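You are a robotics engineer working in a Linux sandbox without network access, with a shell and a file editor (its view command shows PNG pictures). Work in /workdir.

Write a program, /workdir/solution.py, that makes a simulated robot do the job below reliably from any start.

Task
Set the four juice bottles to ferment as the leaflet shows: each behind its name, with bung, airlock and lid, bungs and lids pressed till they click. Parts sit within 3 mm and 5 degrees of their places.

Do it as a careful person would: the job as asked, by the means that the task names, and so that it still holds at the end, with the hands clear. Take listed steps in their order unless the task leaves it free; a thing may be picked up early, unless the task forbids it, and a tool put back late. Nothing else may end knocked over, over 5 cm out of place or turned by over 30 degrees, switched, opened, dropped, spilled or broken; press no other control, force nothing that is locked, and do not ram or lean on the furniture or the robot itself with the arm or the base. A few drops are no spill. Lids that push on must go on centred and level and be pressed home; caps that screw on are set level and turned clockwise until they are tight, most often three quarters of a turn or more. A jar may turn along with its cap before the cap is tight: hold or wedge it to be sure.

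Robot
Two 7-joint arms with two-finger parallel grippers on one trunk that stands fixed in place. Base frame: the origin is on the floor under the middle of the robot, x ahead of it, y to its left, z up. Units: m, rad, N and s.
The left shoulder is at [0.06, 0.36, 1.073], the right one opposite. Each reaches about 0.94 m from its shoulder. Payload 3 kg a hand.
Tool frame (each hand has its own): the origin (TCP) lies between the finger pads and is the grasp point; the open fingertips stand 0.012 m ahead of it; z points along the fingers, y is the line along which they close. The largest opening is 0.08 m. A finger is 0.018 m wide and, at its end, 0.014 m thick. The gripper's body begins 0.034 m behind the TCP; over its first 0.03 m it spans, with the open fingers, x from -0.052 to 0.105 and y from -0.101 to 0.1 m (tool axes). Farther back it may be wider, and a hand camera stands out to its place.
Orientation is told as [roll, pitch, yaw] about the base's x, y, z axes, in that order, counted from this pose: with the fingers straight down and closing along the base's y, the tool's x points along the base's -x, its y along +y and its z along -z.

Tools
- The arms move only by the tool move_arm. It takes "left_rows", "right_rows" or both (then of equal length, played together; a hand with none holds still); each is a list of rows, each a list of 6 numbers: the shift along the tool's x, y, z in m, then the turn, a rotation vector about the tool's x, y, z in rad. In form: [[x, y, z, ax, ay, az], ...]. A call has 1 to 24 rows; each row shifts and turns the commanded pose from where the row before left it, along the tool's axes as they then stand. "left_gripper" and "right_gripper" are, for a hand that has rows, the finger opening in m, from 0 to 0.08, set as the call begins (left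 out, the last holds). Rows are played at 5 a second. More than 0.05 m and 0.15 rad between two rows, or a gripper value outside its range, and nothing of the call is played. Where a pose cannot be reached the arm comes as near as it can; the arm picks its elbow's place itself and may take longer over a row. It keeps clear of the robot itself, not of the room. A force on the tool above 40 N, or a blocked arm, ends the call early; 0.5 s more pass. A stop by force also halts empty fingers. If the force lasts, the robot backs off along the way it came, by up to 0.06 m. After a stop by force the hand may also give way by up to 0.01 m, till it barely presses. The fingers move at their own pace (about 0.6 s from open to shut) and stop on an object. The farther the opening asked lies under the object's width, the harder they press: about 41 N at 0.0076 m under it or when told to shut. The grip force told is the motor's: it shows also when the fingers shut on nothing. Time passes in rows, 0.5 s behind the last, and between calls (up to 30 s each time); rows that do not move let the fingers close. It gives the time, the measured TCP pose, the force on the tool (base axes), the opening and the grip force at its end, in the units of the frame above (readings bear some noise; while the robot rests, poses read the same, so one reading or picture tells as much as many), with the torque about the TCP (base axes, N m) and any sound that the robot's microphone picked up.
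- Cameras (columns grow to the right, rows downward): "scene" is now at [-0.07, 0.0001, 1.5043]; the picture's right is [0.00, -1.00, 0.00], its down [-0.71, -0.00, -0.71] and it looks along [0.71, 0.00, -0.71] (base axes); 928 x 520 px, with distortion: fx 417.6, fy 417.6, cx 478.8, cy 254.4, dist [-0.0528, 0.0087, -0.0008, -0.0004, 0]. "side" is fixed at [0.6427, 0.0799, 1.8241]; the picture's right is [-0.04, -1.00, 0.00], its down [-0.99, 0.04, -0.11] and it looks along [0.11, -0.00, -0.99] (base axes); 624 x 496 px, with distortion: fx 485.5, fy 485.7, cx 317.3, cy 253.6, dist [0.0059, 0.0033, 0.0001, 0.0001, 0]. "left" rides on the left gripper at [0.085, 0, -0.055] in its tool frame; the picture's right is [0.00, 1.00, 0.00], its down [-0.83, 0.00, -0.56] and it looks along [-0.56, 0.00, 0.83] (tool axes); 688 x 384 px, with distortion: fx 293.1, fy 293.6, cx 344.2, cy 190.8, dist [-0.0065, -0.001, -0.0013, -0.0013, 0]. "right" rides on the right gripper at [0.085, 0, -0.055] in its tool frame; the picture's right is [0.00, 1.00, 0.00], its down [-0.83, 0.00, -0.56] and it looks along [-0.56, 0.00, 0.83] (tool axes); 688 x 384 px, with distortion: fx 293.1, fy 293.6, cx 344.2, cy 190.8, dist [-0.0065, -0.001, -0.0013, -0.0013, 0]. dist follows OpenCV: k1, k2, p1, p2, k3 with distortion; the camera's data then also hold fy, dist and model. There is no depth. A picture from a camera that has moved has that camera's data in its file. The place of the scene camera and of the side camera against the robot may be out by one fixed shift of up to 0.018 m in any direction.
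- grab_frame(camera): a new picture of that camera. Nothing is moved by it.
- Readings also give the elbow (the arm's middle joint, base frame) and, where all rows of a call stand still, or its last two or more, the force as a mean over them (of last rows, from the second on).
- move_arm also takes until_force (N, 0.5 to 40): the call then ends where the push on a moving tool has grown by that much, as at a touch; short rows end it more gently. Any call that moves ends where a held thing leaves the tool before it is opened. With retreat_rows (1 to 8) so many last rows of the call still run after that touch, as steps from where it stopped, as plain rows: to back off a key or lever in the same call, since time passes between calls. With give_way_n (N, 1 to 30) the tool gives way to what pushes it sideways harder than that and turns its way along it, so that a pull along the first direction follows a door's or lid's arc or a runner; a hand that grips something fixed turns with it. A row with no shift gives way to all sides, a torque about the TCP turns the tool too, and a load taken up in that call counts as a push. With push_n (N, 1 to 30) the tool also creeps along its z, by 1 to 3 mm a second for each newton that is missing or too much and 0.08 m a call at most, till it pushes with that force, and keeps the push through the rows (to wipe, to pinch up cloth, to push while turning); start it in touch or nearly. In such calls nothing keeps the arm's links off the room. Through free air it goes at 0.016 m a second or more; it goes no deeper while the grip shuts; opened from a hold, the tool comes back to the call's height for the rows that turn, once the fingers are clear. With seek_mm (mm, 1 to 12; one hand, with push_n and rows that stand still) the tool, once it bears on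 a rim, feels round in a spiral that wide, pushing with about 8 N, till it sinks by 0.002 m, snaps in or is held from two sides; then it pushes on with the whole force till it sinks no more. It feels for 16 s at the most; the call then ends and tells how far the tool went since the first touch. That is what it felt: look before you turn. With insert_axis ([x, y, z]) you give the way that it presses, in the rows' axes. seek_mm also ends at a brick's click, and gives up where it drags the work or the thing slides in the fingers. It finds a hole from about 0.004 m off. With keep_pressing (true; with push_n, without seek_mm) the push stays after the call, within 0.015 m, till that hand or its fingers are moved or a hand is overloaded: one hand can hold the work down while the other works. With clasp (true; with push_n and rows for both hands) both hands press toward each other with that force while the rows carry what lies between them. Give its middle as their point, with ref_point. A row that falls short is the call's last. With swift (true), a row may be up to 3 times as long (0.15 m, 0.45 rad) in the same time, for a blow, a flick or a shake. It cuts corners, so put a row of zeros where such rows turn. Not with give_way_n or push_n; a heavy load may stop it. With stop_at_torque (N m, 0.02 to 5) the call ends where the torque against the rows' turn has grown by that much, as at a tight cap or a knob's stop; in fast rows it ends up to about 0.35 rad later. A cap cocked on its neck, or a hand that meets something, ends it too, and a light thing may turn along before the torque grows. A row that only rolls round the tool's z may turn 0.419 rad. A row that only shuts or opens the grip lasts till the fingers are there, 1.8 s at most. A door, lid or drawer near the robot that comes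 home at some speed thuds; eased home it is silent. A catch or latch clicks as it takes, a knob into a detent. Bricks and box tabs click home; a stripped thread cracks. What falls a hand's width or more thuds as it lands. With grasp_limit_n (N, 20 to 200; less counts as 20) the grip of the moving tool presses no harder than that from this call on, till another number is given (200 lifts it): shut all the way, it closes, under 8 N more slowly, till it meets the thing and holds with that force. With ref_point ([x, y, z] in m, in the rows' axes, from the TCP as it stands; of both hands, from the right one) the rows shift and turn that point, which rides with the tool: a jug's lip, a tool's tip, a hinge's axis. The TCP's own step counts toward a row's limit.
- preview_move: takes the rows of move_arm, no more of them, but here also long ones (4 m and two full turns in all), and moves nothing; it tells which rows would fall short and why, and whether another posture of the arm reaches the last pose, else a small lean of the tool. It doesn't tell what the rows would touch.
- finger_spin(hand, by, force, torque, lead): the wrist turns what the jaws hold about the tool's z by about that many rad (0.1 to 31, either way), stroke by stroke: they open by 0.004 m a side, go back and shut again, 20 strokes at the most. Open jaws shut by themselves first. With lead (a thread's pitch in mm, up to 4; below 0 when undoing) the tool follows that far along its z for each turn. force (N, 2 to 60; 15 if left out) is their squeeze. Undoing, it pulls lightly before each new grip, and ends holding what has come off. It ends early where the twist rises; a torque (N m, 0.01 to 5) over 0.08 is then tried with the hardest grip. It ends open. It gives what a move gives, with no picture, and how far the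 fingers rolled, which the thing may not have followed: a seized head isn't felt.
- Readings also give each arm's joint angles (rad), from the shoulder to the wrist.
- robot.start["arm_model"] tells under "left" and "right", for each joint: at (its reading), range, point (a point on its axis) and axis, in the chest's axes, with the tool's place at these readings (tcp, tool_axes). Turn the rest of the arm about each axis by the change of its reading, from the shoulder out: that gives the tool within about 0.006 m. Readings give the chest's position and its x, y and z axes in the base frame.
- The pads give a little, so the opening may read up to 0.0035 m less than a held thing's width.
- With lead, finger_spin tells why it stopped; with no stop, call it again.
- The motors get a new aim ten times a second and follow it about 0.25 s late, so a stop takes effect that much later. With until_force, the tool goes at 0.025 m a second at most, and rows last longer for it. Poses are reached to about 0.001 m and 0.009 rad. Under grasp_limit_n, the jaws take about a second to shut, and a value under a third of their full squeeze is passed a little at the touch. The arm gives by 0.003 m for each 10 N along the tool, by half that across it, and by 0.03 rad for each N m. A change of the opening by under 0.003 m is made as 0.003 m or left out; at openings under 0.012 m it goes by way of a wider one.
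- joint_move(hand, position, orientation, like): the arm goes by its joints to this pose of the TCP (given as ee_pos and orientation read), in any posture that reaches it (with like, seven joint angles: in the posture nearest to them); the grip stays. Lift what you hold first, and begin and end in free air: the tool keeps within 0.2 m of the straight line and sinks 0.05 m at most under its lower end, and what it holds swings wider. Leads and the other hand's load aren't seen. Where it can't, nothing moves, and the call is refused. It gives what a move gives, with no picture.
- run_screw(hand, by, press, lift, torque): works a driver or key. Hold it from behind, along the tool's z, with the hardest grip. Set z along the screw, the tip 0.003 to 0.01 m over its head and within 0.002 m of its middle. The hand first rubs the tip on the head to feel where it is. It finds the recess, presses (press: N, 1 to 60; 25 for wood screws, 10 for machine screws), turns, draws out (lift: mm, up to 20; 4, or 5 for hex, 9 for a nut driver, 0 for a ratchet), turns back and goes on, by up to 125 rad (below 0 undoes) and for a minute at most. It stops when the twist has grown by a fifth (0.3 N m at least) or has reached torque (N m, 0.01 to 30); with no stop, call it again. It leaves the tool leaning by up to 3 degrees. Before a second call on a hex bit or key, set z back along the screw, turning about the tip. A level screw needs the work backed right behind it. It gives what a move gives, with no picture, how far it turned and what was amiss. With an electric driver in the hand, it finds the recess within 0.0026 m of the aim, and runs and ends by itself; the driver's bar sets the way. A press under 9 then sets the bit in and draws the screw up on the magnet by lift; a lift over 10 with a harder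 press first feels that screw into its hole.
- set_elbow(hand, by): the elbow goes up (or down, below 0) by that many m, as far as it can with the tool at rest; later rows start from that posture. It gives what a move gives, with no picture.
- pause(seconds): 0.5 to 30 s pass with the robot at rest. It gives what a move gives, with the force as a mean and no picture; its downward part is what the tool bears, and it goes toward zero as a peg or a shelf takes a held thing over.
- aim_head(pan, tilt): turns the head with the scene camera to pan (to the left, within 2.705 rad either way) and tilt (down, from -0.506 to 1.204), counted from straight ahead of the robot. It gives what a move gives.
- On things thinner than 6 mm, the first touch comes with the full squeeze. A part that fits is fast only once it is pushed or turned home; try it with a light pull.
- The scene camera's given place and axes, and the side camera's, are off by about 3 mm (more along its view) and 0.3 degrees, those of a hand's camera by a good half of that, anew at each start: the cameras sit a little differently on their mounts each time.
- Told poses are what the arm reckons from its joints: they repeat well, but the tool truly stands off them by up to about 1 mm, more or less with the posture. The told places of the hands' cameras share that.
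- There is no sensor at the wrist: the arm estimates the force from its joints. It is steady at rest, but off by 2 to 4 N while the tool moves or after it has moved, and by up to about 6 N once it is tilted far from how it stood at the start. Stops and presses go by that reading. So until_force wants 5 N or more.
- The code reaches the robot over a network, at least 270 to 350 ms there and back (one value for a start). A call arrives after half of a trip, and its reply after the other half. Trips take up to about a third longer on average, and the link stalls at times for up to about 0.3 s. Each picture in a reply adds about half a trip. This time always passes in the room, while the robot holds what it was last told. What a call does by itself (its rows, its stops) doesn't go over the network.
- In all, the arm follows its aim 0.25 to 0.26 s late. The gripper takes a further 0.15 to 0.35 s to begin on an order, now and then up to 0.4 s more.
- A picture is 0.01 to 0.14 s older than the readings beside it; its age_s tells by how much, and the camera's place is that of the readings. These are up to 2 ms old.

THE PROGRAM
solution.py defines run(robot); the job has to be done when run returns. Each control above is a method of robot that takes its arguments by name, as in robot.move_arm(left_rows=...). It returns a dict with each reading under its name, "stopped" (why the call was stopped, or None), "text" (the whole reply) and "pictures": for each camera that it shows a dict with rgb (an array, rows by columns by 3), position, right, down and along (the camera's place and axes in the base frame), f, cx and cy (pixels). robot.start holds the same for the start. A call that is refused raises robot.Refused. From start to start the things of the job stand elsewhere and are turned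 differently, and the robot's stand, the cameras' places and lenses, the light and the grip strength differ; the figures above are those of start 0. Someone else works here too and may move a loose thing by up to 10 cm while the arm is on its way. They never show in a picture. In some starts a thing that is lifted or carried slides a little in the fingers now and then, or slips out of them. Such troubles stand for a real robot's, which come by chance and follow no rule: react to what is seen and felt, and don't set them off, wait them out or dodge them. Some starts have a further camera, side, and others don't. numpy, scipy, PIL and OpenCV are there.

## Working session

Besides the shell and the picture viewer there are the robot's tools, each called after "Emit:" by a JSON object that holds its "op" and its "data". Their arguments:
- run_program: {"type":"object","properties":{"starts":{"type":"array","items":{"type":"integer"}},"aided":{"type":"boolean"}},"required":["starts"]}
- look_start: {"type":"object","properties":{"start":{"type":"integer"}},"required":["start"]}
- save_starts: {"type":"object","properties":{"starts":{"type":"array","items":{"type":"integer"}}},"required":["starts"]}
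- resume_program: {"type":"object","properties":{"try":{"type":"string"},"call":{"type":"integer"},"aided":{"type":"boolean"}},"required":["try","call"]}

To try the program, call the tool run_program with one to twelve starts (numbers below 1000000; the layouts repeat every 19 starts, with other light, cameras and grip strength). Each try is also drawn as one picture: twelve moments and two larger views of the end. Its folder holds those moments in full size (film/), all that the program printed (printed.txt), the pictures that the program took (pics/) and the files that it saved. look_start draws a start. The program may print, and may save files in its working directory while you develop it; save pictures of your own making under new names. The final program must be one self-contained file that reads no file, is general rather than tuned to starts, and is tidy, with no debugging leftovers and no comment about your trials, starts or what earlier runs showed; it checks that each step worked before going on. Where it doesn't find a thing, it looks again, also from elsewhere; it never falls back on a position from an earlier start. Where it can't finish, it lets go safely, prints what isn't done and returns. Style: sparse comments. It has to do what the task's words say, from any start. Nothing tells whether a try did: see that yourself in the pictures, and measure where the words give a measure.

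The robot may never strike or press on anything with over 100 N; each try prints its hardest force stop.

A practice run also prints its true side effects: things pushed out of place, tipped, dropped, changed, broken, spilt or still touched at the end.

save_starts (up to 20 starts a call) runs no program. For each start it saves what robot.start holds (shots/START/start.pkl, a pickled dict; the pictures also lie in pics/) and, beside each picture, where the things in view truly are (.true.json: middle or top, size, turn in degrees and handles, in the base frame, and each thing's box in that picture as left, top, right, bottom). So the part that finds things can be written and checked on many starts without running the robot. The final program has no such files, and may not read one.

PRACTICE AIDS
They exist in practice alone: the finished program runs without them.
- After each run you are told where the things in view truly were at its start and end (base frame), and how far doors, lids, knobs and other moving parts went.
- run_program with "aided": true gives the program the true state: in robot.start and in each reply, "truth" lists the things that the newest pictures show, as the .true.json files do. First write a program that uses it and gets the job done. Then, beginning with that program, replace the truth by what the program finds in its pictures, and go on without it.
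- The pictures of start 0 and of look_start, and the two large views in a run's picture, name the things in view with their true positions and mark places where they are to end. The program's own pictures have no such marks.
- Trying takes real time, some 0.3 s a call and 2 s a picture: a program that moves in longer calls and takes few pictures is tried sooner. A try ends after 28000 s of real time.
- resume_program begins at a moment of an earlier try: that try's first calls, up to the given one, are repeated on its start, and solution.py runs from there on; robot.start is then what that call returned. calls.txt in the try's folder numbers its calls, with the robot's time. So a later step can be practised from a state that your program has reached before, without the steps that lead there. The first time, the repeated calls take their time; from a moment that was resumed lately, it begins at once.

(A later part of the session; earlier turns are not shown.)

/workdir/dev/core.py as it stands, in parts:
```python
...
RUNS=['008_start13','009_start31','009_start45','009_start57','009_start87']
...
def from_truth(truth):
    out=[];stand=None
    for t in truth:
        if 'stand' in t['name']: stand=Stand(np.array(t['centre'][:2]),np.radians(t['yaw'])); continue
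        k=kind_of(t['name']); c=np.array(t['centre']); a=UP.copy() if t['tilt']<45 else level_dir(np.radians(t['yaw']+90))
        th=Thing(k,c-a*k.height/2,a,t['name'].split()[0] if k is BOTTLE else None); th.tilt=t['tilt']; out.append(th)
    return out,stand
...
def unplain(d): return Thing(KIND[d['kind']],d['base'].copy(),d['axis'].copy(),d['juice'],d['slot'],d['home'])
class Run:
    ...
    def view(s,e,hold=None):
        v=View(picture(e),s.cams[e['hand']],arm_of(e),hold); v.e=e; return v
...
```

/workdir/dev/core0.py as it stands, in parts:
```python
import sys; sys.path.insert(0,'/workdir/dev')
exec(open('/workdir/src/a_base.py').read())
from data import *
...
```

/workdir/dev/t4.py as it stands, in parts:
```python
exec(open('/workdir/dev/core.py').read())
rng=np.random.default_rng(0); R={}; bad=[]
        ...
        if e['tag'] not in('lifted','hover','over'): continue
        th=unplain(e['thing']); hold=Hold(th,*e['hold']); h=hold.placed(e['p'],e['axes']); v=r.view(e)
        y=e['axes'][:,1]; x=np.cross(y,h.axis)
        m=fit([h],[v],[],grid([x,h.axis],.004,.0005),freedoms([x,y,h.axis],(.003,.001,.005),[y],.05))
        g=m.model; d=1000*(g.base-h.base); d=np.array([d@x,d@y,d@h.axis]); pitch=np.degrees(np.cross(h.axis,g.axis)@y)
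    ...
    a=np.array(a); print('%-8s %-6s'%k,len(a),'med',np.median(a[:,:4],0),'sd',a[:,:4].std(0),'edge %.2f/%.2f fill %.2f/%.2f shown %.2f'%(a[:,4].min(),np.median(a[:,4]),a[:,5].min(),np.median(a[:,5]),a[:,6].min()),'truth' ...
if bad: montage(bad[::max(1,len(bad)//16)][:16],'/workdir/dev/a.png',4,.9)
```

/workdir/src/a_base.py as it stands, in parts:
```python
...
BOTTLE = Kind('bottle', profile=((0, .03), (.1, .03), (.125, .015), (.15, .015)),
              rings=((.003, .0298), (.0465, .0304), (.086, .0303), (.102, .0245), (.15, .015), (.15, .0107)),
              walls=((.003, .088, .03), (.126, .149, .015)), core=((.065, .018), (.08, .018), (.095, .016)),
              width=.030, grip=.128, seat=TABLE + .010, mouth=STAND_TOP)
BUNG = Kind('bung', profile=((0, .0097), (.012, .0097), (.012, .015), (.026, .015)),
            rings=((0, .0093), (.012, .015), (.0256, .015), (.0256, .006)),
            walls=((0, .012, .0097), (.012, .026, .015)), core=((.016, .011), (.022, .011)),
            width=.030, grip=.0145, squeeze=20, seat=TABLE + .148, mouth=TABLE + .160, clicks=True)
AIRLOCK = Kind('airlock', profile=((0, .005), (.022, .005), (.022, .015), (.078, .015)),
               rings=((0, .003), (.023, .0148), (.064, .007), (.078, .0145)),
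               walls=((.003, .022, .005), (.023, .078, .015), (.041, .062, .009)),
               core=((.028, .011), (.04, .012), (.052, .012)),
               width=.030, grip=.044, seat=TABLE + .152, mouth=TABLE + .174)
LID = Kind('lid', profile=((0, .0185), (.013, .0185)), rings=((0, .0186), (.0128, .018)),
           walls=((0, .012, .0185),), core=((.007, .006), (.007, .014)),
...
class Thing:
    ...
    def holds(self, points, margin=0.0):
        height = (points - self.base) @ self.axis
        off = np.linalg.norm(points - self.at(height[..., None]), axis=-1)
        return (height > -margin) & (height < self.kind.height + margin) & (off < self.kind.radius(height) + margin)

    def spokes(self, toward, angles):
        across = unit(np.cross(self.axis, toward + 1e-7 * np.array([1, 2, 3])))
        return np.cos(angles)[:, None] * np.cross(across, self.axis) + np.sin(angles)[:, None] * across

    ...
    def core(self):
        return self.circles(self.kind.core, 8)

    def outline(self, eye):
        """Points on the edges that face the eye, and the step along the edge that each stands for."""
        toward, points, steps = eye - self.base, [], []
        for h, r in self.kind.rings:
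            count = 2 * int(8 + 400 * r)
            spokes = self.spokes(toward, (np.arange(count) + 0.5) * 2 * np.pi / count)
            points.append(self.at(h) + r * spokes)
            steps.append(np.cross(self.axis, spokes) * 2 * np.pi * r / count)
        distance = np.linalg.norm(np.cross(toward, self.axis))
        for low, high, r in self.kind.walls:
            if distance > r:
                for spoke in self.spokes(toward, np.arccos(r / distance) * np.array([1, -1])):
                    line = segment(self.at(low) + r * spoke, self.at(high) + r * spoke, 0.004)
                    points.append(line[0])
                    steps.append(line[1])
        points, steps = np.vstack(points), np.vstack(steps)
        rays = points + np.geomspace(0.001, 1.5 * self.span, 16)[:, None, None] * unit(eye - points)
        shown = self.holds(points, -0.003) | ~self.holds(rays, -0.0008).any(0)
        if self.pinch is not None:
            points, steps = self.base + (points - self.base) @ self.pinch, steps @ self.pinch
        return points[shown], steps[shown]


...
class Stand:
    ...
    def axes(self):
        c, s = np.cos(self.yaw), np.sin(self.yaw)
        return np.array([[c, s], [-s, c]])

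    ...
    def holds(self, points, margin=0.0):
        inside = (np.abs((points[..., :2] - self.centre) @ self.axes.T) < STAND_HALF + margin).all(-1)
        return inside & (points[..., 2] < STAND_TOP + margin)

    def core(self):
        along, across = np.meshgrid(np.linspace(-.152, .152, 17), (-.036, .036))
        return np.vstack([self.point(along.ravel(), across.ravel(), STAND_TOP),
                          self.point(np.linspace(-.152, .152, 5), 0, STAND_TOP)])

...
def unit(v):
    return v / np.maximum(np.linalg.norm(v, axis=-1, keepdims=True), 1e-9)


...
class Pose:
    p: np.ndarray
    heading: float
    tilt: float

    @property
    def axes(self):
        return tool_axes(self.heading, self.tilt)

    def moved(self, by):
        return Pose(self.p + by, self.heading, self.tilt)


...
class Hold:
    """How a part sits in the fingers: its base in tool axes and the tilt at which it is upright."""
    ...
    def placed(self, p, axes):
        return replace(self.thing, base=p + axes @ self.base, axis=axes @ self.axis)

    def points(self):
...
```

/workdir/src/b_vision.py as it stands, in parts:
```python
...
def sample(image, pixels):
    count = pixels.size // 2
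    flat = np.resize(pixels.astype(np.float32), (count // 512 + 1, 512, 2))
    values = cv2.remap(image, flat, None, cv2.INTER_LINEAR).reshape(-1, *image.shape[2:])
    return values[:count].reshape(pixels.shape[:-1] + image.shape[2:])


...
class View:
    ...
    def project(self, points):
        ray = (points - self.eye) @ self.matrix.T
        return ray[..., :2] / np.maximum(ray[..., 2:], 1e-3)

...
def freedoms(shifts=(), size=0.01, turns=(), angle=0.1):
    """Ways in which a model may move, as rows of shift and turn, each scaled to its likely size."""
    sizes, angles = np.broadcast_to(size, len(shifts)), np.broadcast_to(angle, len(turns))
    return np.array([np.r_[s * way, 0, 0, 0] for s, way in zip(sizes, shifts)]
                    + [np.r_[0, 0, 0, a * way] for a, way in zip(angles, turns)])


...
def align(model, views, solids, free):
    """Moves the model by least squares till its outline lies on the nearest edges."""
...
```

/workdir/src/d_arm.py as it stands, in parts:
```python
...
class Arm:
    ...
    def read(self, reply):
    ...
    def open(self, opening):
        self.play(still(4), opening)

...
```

```bash
cd /workdir; python3 - <<'E'
s=open('src/a_base.py').read()
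s=s.replace('''        return replace(self.thing, base=p + axes @ self.base, axis=axes @ self.axis)
''','''        pinch = np.eye(3) - self.squash * np.outer(axes[:, 1], axes[:, 1])
        return replace(self.thing, base=p + axes @ self.base, axis=axes @ self.axis, pinch=pinch)
''').replace('''    tilt: float

    @property
    def axis(self):''','''    tilt: float
    squash: float = 0.0

    @property
    def axis(self):''').replace("rings=((0, .0186), (.0128, .018))","rings=((0, .0185), (.0113, .0185), (.013, .017))")
open('src/a_base.py','w').write(s)
E
cat > dev/t6.py <<'E'
exec(open('/workdir/dev/core.py').read())
acc={}
for run in RUNS:
    r=Run(run)
    for e in r.G:
        if e['tag'] not in('near','after','lifted','hover'): continue
        th=unplain(e['thing'])
        if th.kind is BOTTLE and e['tag']=='hover': continue
        T,st=from_truth(e['reply']['truth'])
        if 'hold' in e:
            t=Hold(th,*e['hold'],squash=max(0,1-(e['width']+.0015)/.03)*(th.kind is BUNG)).placed(e['p'],e['axes']); S=[]
        else:
            t=min([t for t in T if t.kind is th.kind],key=lambda t:np.linalg.norm(t.middle-th.middle),default=None)
            if t is None or np.linalg.norm(t.middle-th.middle)>.01: continue
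            S=[s for s in T+[st]*bool(st) if s is not t]+[unplain(t) for t in e['things'] if t['kind']=='socket']
            if not th.upright: t=th
        v=r.view(e); m=align(t,[v],S,freedoms(np.eye(3),.0003))
        if m.edge<.25: continue
        t=m.model; k=t.kind
        H=np.arange(-.002,k.height+.003,.00025); R=np.arange(.002,.033 if k is BOTTLE else .021,.00025)
        to=v.eye-t.base; dist=np.linalg.norm(np.cross(to,t.axis)); res=[]; Pn=t.pinch if t.pinch is not None else np.eye(3)
        def resp(dr,tan,R):
            P=t.base+(H[:,None,None,None]*t.axis+R[:,None,None]*dr)@Pn; px=v.project(P)
            n=unit(v.project(P+1e-4*tan@Pn)-px)[...,::-1]*(1,-1); ab=sample(v.maps[0],px); ok=sample(v.open,px)>.99
            return np.stack([(ok*(ab[...,0]*(n[...,0]**2-n[...,1]**2)+ab[...,1]*2*n[...,0]*n[...,1])).sum(-1),ok.sum(-1)])
        for a0 in (0,np.pi):
            dr=t.spokes(to,a0+np.linspace(-1.3,1.3,9)); res.append(resp(dr,np.cross(t.axis,dr),R))
        a=np.arccos(np.minimum(R/dist,1)); dr=np.stack([t.spokes(to,a),t.spokes(to,-a)],1); res.append(resp(dr,t.axis,R)*(dist>.04))
        acc[k.name]=acc.get(k.name,0)+np.array(res,'f4')
from scipy.ndimage import maximum_filter
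A={k:a[:,0]/(a[:,1]+10) for k,a in acc.items()}
for k,a in sorted(A.items()):
    print(k)
    for nm,m in zip(('front','back'),a):
        pk=np.argwhere((m==maximum_filter(m,(7,5)))&(m>(.33 if k=='bottle' else .2)))
        print('  ',nm,' '.join('z%.2f r%.2f:%.2f |'%(-2+.25*i,2+.25*j,m[i,j]) for i,j in pk))
def panel(k,S):
    a=A[k]; im=np.hstack([np.pad(x[::-1],((0,0),(0,2)),constant_values=1) for x in a]); im=cv2.resize((np.clip(im/.7,0,1)*255).astype('u1'),None,fx=S,fy=S,interpolation=0)
    im=cv2.cvtColor(im,8)
    for z in range(0,160,10): cv2.putText(im,str(z),(0,int(im.shape[0]-(z+2.125)*4*S)+4),0,.4,(0,255,255),1)
    return im
out=np.zeros((1340,1750,3),'u1')
for k,S,x,y in(('airlock',4,0,0),('bung',3,1000,0),('lid',3,1000,400)):
    p=panel(k,S); out[y:y+p.shape[0],x:x+p.shape[1]]=p
cv2.imwrite('/workdir/dev/a.png',out)
E
time python3 dev/t6.py
```

```text
airlock
   front z22.00 r12.25:0.27 | z23.75 r15.00:0.47 | z25.25 r13.50:0.33 | z42.00 r13.50:0.24 | z61.75 r9.25:0.25 | z63.75 r7.00:0.32 | z78.00 r14.25:0.34 |
   back z63.75 r7.00:0.36 | z77.75 r14.00:0.30 |
bottle
   front z4.50 r30.00:0.57 | z17.25 r30.25:0.33 | z18.25 r30.25:0.33 | z46.75 r30.50:0.61 | z80.25 r27.75:0.45 | z86.00 r30.25:0.66 | z86.50 r27.50:0.52 | z92.25 r30.00:0.40 | z102.00 r24.50:0.52 |
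   back z102.25 r24.25:0.66 | z150.00 r15.00:0.43 |
bung
   front z0.00 r9.25:0.35 | z11.75 r15.00:0.63 | z25.50 r6.00:0.63 | z25.75 r15.00:0.57 |
   back z25.50 r6.25:0.55 | z25.50 r15.00:0.70 |
lid
   front z-0.25 r18.50:0.59 | z11.75 r18.50:0.61 | z13.00 r17.25:0.32 |
   back z12.75 r17.25:0.56 |
real	0m40.981s
user	0m38.492s
sys	0m2.466s
```

View /workdir/dev/a.png

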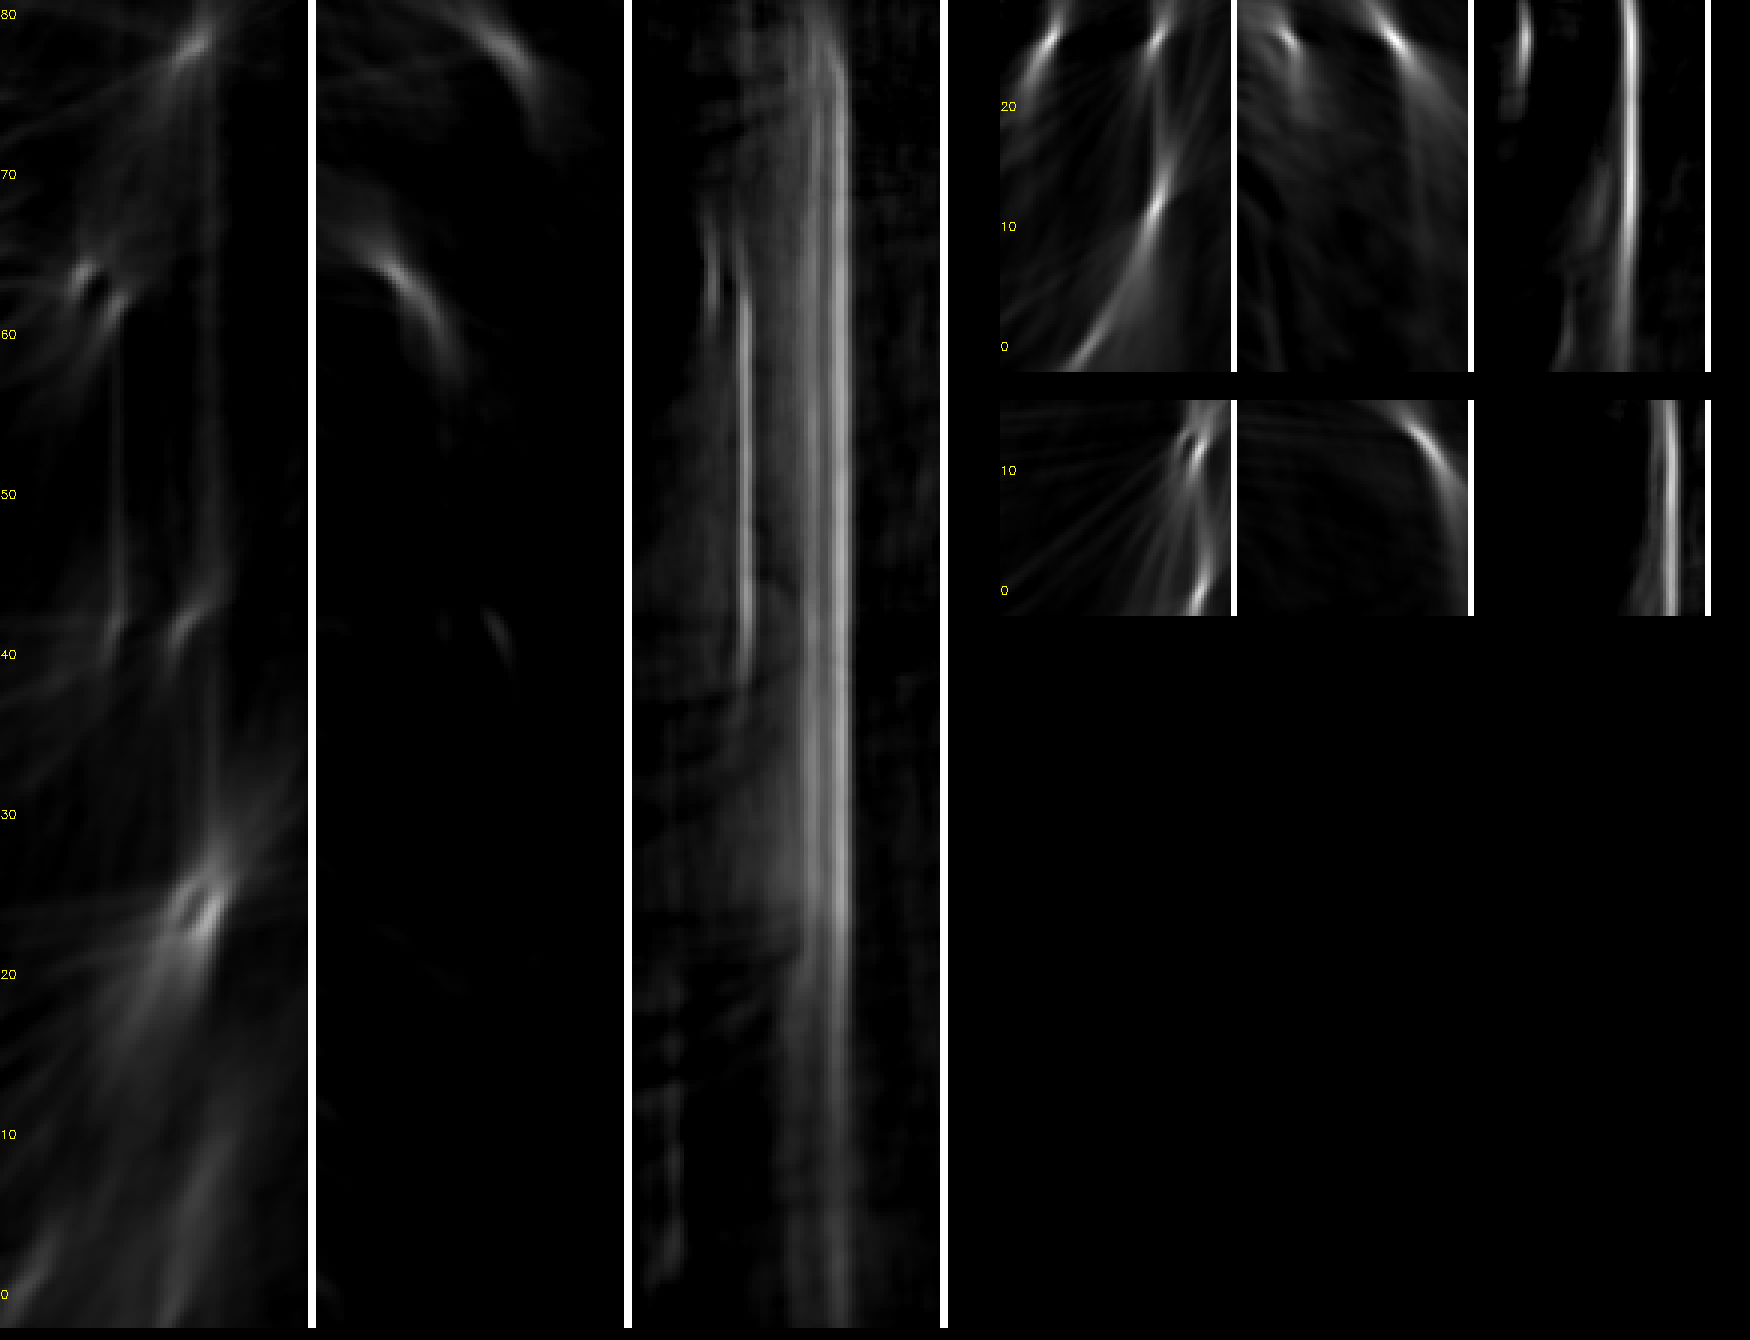

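```bash
cd /workdir; python3 - <<'E'
s=open('src/a_base.py').read()
for a,b in [("rings=((.003, .0298), (.0465, .0304)","rings=((.004, .03), (.0466, .0304)"),
("rings=((0, .0093), (.012, .015), (.0256, .015), (.0256, .006))","rings=((0, .0093), (.012, .015), (.0258, .015), (.0257, .006))"),
("walls=((0, .012, .0097)","walls=((.001, .012, .0103)"),
("profile=((0, .0097), (.012, .0097)","profile=((0, .01), (.012, .01)"),
("rings=((0, .003), (.023, .0148), (.064, .007), (.078, .0145))","rings=((.0003, .003), (.022, .0125), (.024, .015), (.042, .0135), (.062, .009), (.064, .007),\n                      (.078, .0142))"),
("walls=((.003, .022, .005), (.023, .078, .015), (.041, .062, .009))","walls=((.003, .022, .0045), (.024, .076, .015), (.04, .062, .009))"),
("(.0113, .0185), (.013, .017))","(.0118, .0185), (.013, .0172))")]:
    assert a in s,a; s=s.replace(a,b)
s=s.replace("shown = self.holds(points, -0.003) |","shown = self.holds(points, -0.004) |")
open('src/a_base.py','w').write(s)
s=open('dev/t4.py').read()
s=s.replace("hold=Hold(th,*e['hold']);","hold=Hold(th,*e['hold'],squash=max(0,1-(e['width']+.0015)/.03)*(th.kind is BUNG));").replace("(.003,.001,.005),[y],.05)","(.001,.001,.001),[y],.015)")
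open('dev/t4.py','w').write(s)
E
python3 dev/t4.py
```

```text
008_start13 47 lifted bottle [-1.88 -0.46 -1.51] pitch 0.5 edge 0.54 fill 0.99 truth [-0.4   0.04 -0.3 ] tilt 10 0.0297
008_start13 49 hover bottle [-1.89 -0.34 -1.66] pitch 0.6 edge 0.50 fill 1.00 truth [-0.69 -0.1  -0.6 ] tilt 10 0.0297
008_start13 51 over bottle [-2.05 -0.29 -1.57] pitch 0.6 edge 0.46 fill 1.00 truth [-1.28 -0.11 -0.6 ] tilt 10 0.0297
008_start13 201 lifted airlock [ 2.05 -0.03 -0.12] pitch -0.1 edge 0.35 fill 1.00 truth [ 0.26 -0.67 -1.05] tilt 40 0.0289
008_start13 241 hover airlock [-0.61 -0.   -1.08] pitch 0.2 edge 0.24 fill 1.00 truth [-0.35  0.38  0.8 ] tilt -0 0.03
009_start31 251 lifted airlock [2.96 0.19 2.38] pitch 0.7 edge 0.15 fill 0.52 truth [ 0. -0. -0.] tilt 20 0.0282
009_start31 297 lifted airlock [2.52 0.08 1.42] pitch -0.0 edge 0.43 fill 1.00 truth [0.09 0.51 0.42] tilt 45 0.0286
009_start57 218 lifted airlock [ 1.98 -0.3  -1.28] pitch -0.2 edge 0.33 fill 1.00 truth [-0.07  0.35 -0.94] tilt 40 0.0291
009_start87 259 hover airlock [-0.54 -0.21 -2.  ] pitch 1.2 edge 0.38 fill 1.00 truth [-1.06 -0.67 -0.3 ] tilt -20 0.0294
009_start87 261 over airlock [-0.46 -0.26 -1.95] pitch 1.1 edge 0.37 fill 0.98 truth [ 0.05 -0.27  0.2 ] tilt -20 0.0294
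009_start87 368 lifted lid [-2.22  0.07 -0.74] pitch 0.3 edge 0.63 fill 1.00 truth [-0.  0.  0.] tilt 10 0.036
airlock  hover  21 med [-0.23 -0.   -0.58  0.39] sd [0.59 0.1  0.67 0.38] edge 0.24/0.33 fill 1.00/1.00 shown 0.68 truth [-0.2  0.1 -0.1] [0.72 0.39 0.41]
airlock  lifted 23 med [-0.03  0.03 -0.44  0.42] sd [1.16 0.12 0.87 0.37] edge 0.15/0.38 fill 0.52/1.00 shown 0.67 truth [-0.03 -0.11 -0.  ] [0.4  0.35 0.4 ]
airlock  over   21 med [-0.13  0.02 -0.58  0.33] sd [0.69 0.12 0.69 0.33] edge 0.28/0.36 fill 0.97/1.00 shown 0.68 truth [-0.39 -0.06  0.1 ] [0.68 0.45 0.43]
bottle   hover  20 med [ 0.27  0.08 -0.26 -0.11] sd [0.8  0.2  0.4  0.24] edge 0.38/0.48 fill 0.41/0.86 shown 0.82 truth [0.   0.11 0.  ] [0.65 0.52 0.33]
bottle   lifted 20 med [ 0.31  0.07 -0.25 -0.1 ] sd [0.78 0.25 0.38 0.2 ] edge 0.45/0.54 fill 0.40/0.72 shown 0.82 truth [0.11 0.06 0.  ] [0.45 0.34 0.38]
bottle   over   20 med [ 0.31  0.07 -0.21 -0.09] sd [0.79 0.19 0.41 0.24] edge 0.34/0.47 fill 0.42/0.89 shown 0.82 truth [-0.03  0.01  0.  ] [0.63 0.44 0.42]
bung     hover  20 med [ 0.34  0.03 -0.39 -0.06] sd [0.61 0.06 0.71 0.16] edge 0.46/0.56 fill 0.64/1.00 shown 0.66 truth [ 0.01 -0.09  0.1 ] [0.65 0.5  0.27]
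bung     lifted 20 med [ 0.48  0.01 -0.53 -0.12] sd [0.61 0.07 0.69 0.19] edge 0.50/0.62 fill 0.80/1.00 shown 0.66 truth [ 0.17 -0.03  0.15] [0.54 0.59 0.28]
bung     over   20 med [-0.38  0.01 -0.01 -0.01] sd [0.65 0.05 0.64 0.19] edge 0.43/0.57 fill 0.84/1.00 shown 0.66 truth [ 0.01 -0.03  0.05] [0.7  0.45 0.31]
lid      hover  17 med [-0.38 -0.02 -0.78  0.11] sd [0.53 0.09 0.64 0.18] edge 0.45/0.62 fill 0.61/1.00 shown 0.51 truth [-0.28  0.1  -0.1 ] [0.51 0.54 0.34]
lid      lifted 18 med [-0.56  0.01 -0.79  0.06] sd [0.67 0.07 0.62 0.17] edge 0.51/0.60 fill 0.76/1.00 shown 0.50 truth [ 0.    0.   -0.35] [0.29 0.45 0.35]
lid      over   17 med [-0.39 -0.01 -0.88  0.08] sd [0.6  0.08 0.63 0.21] edge 0.48/0.61 fill 0.54/1.00 shown 0.50 truth [-0.36  0.   -0.4 ] [0.55 0.46 0.36]
```

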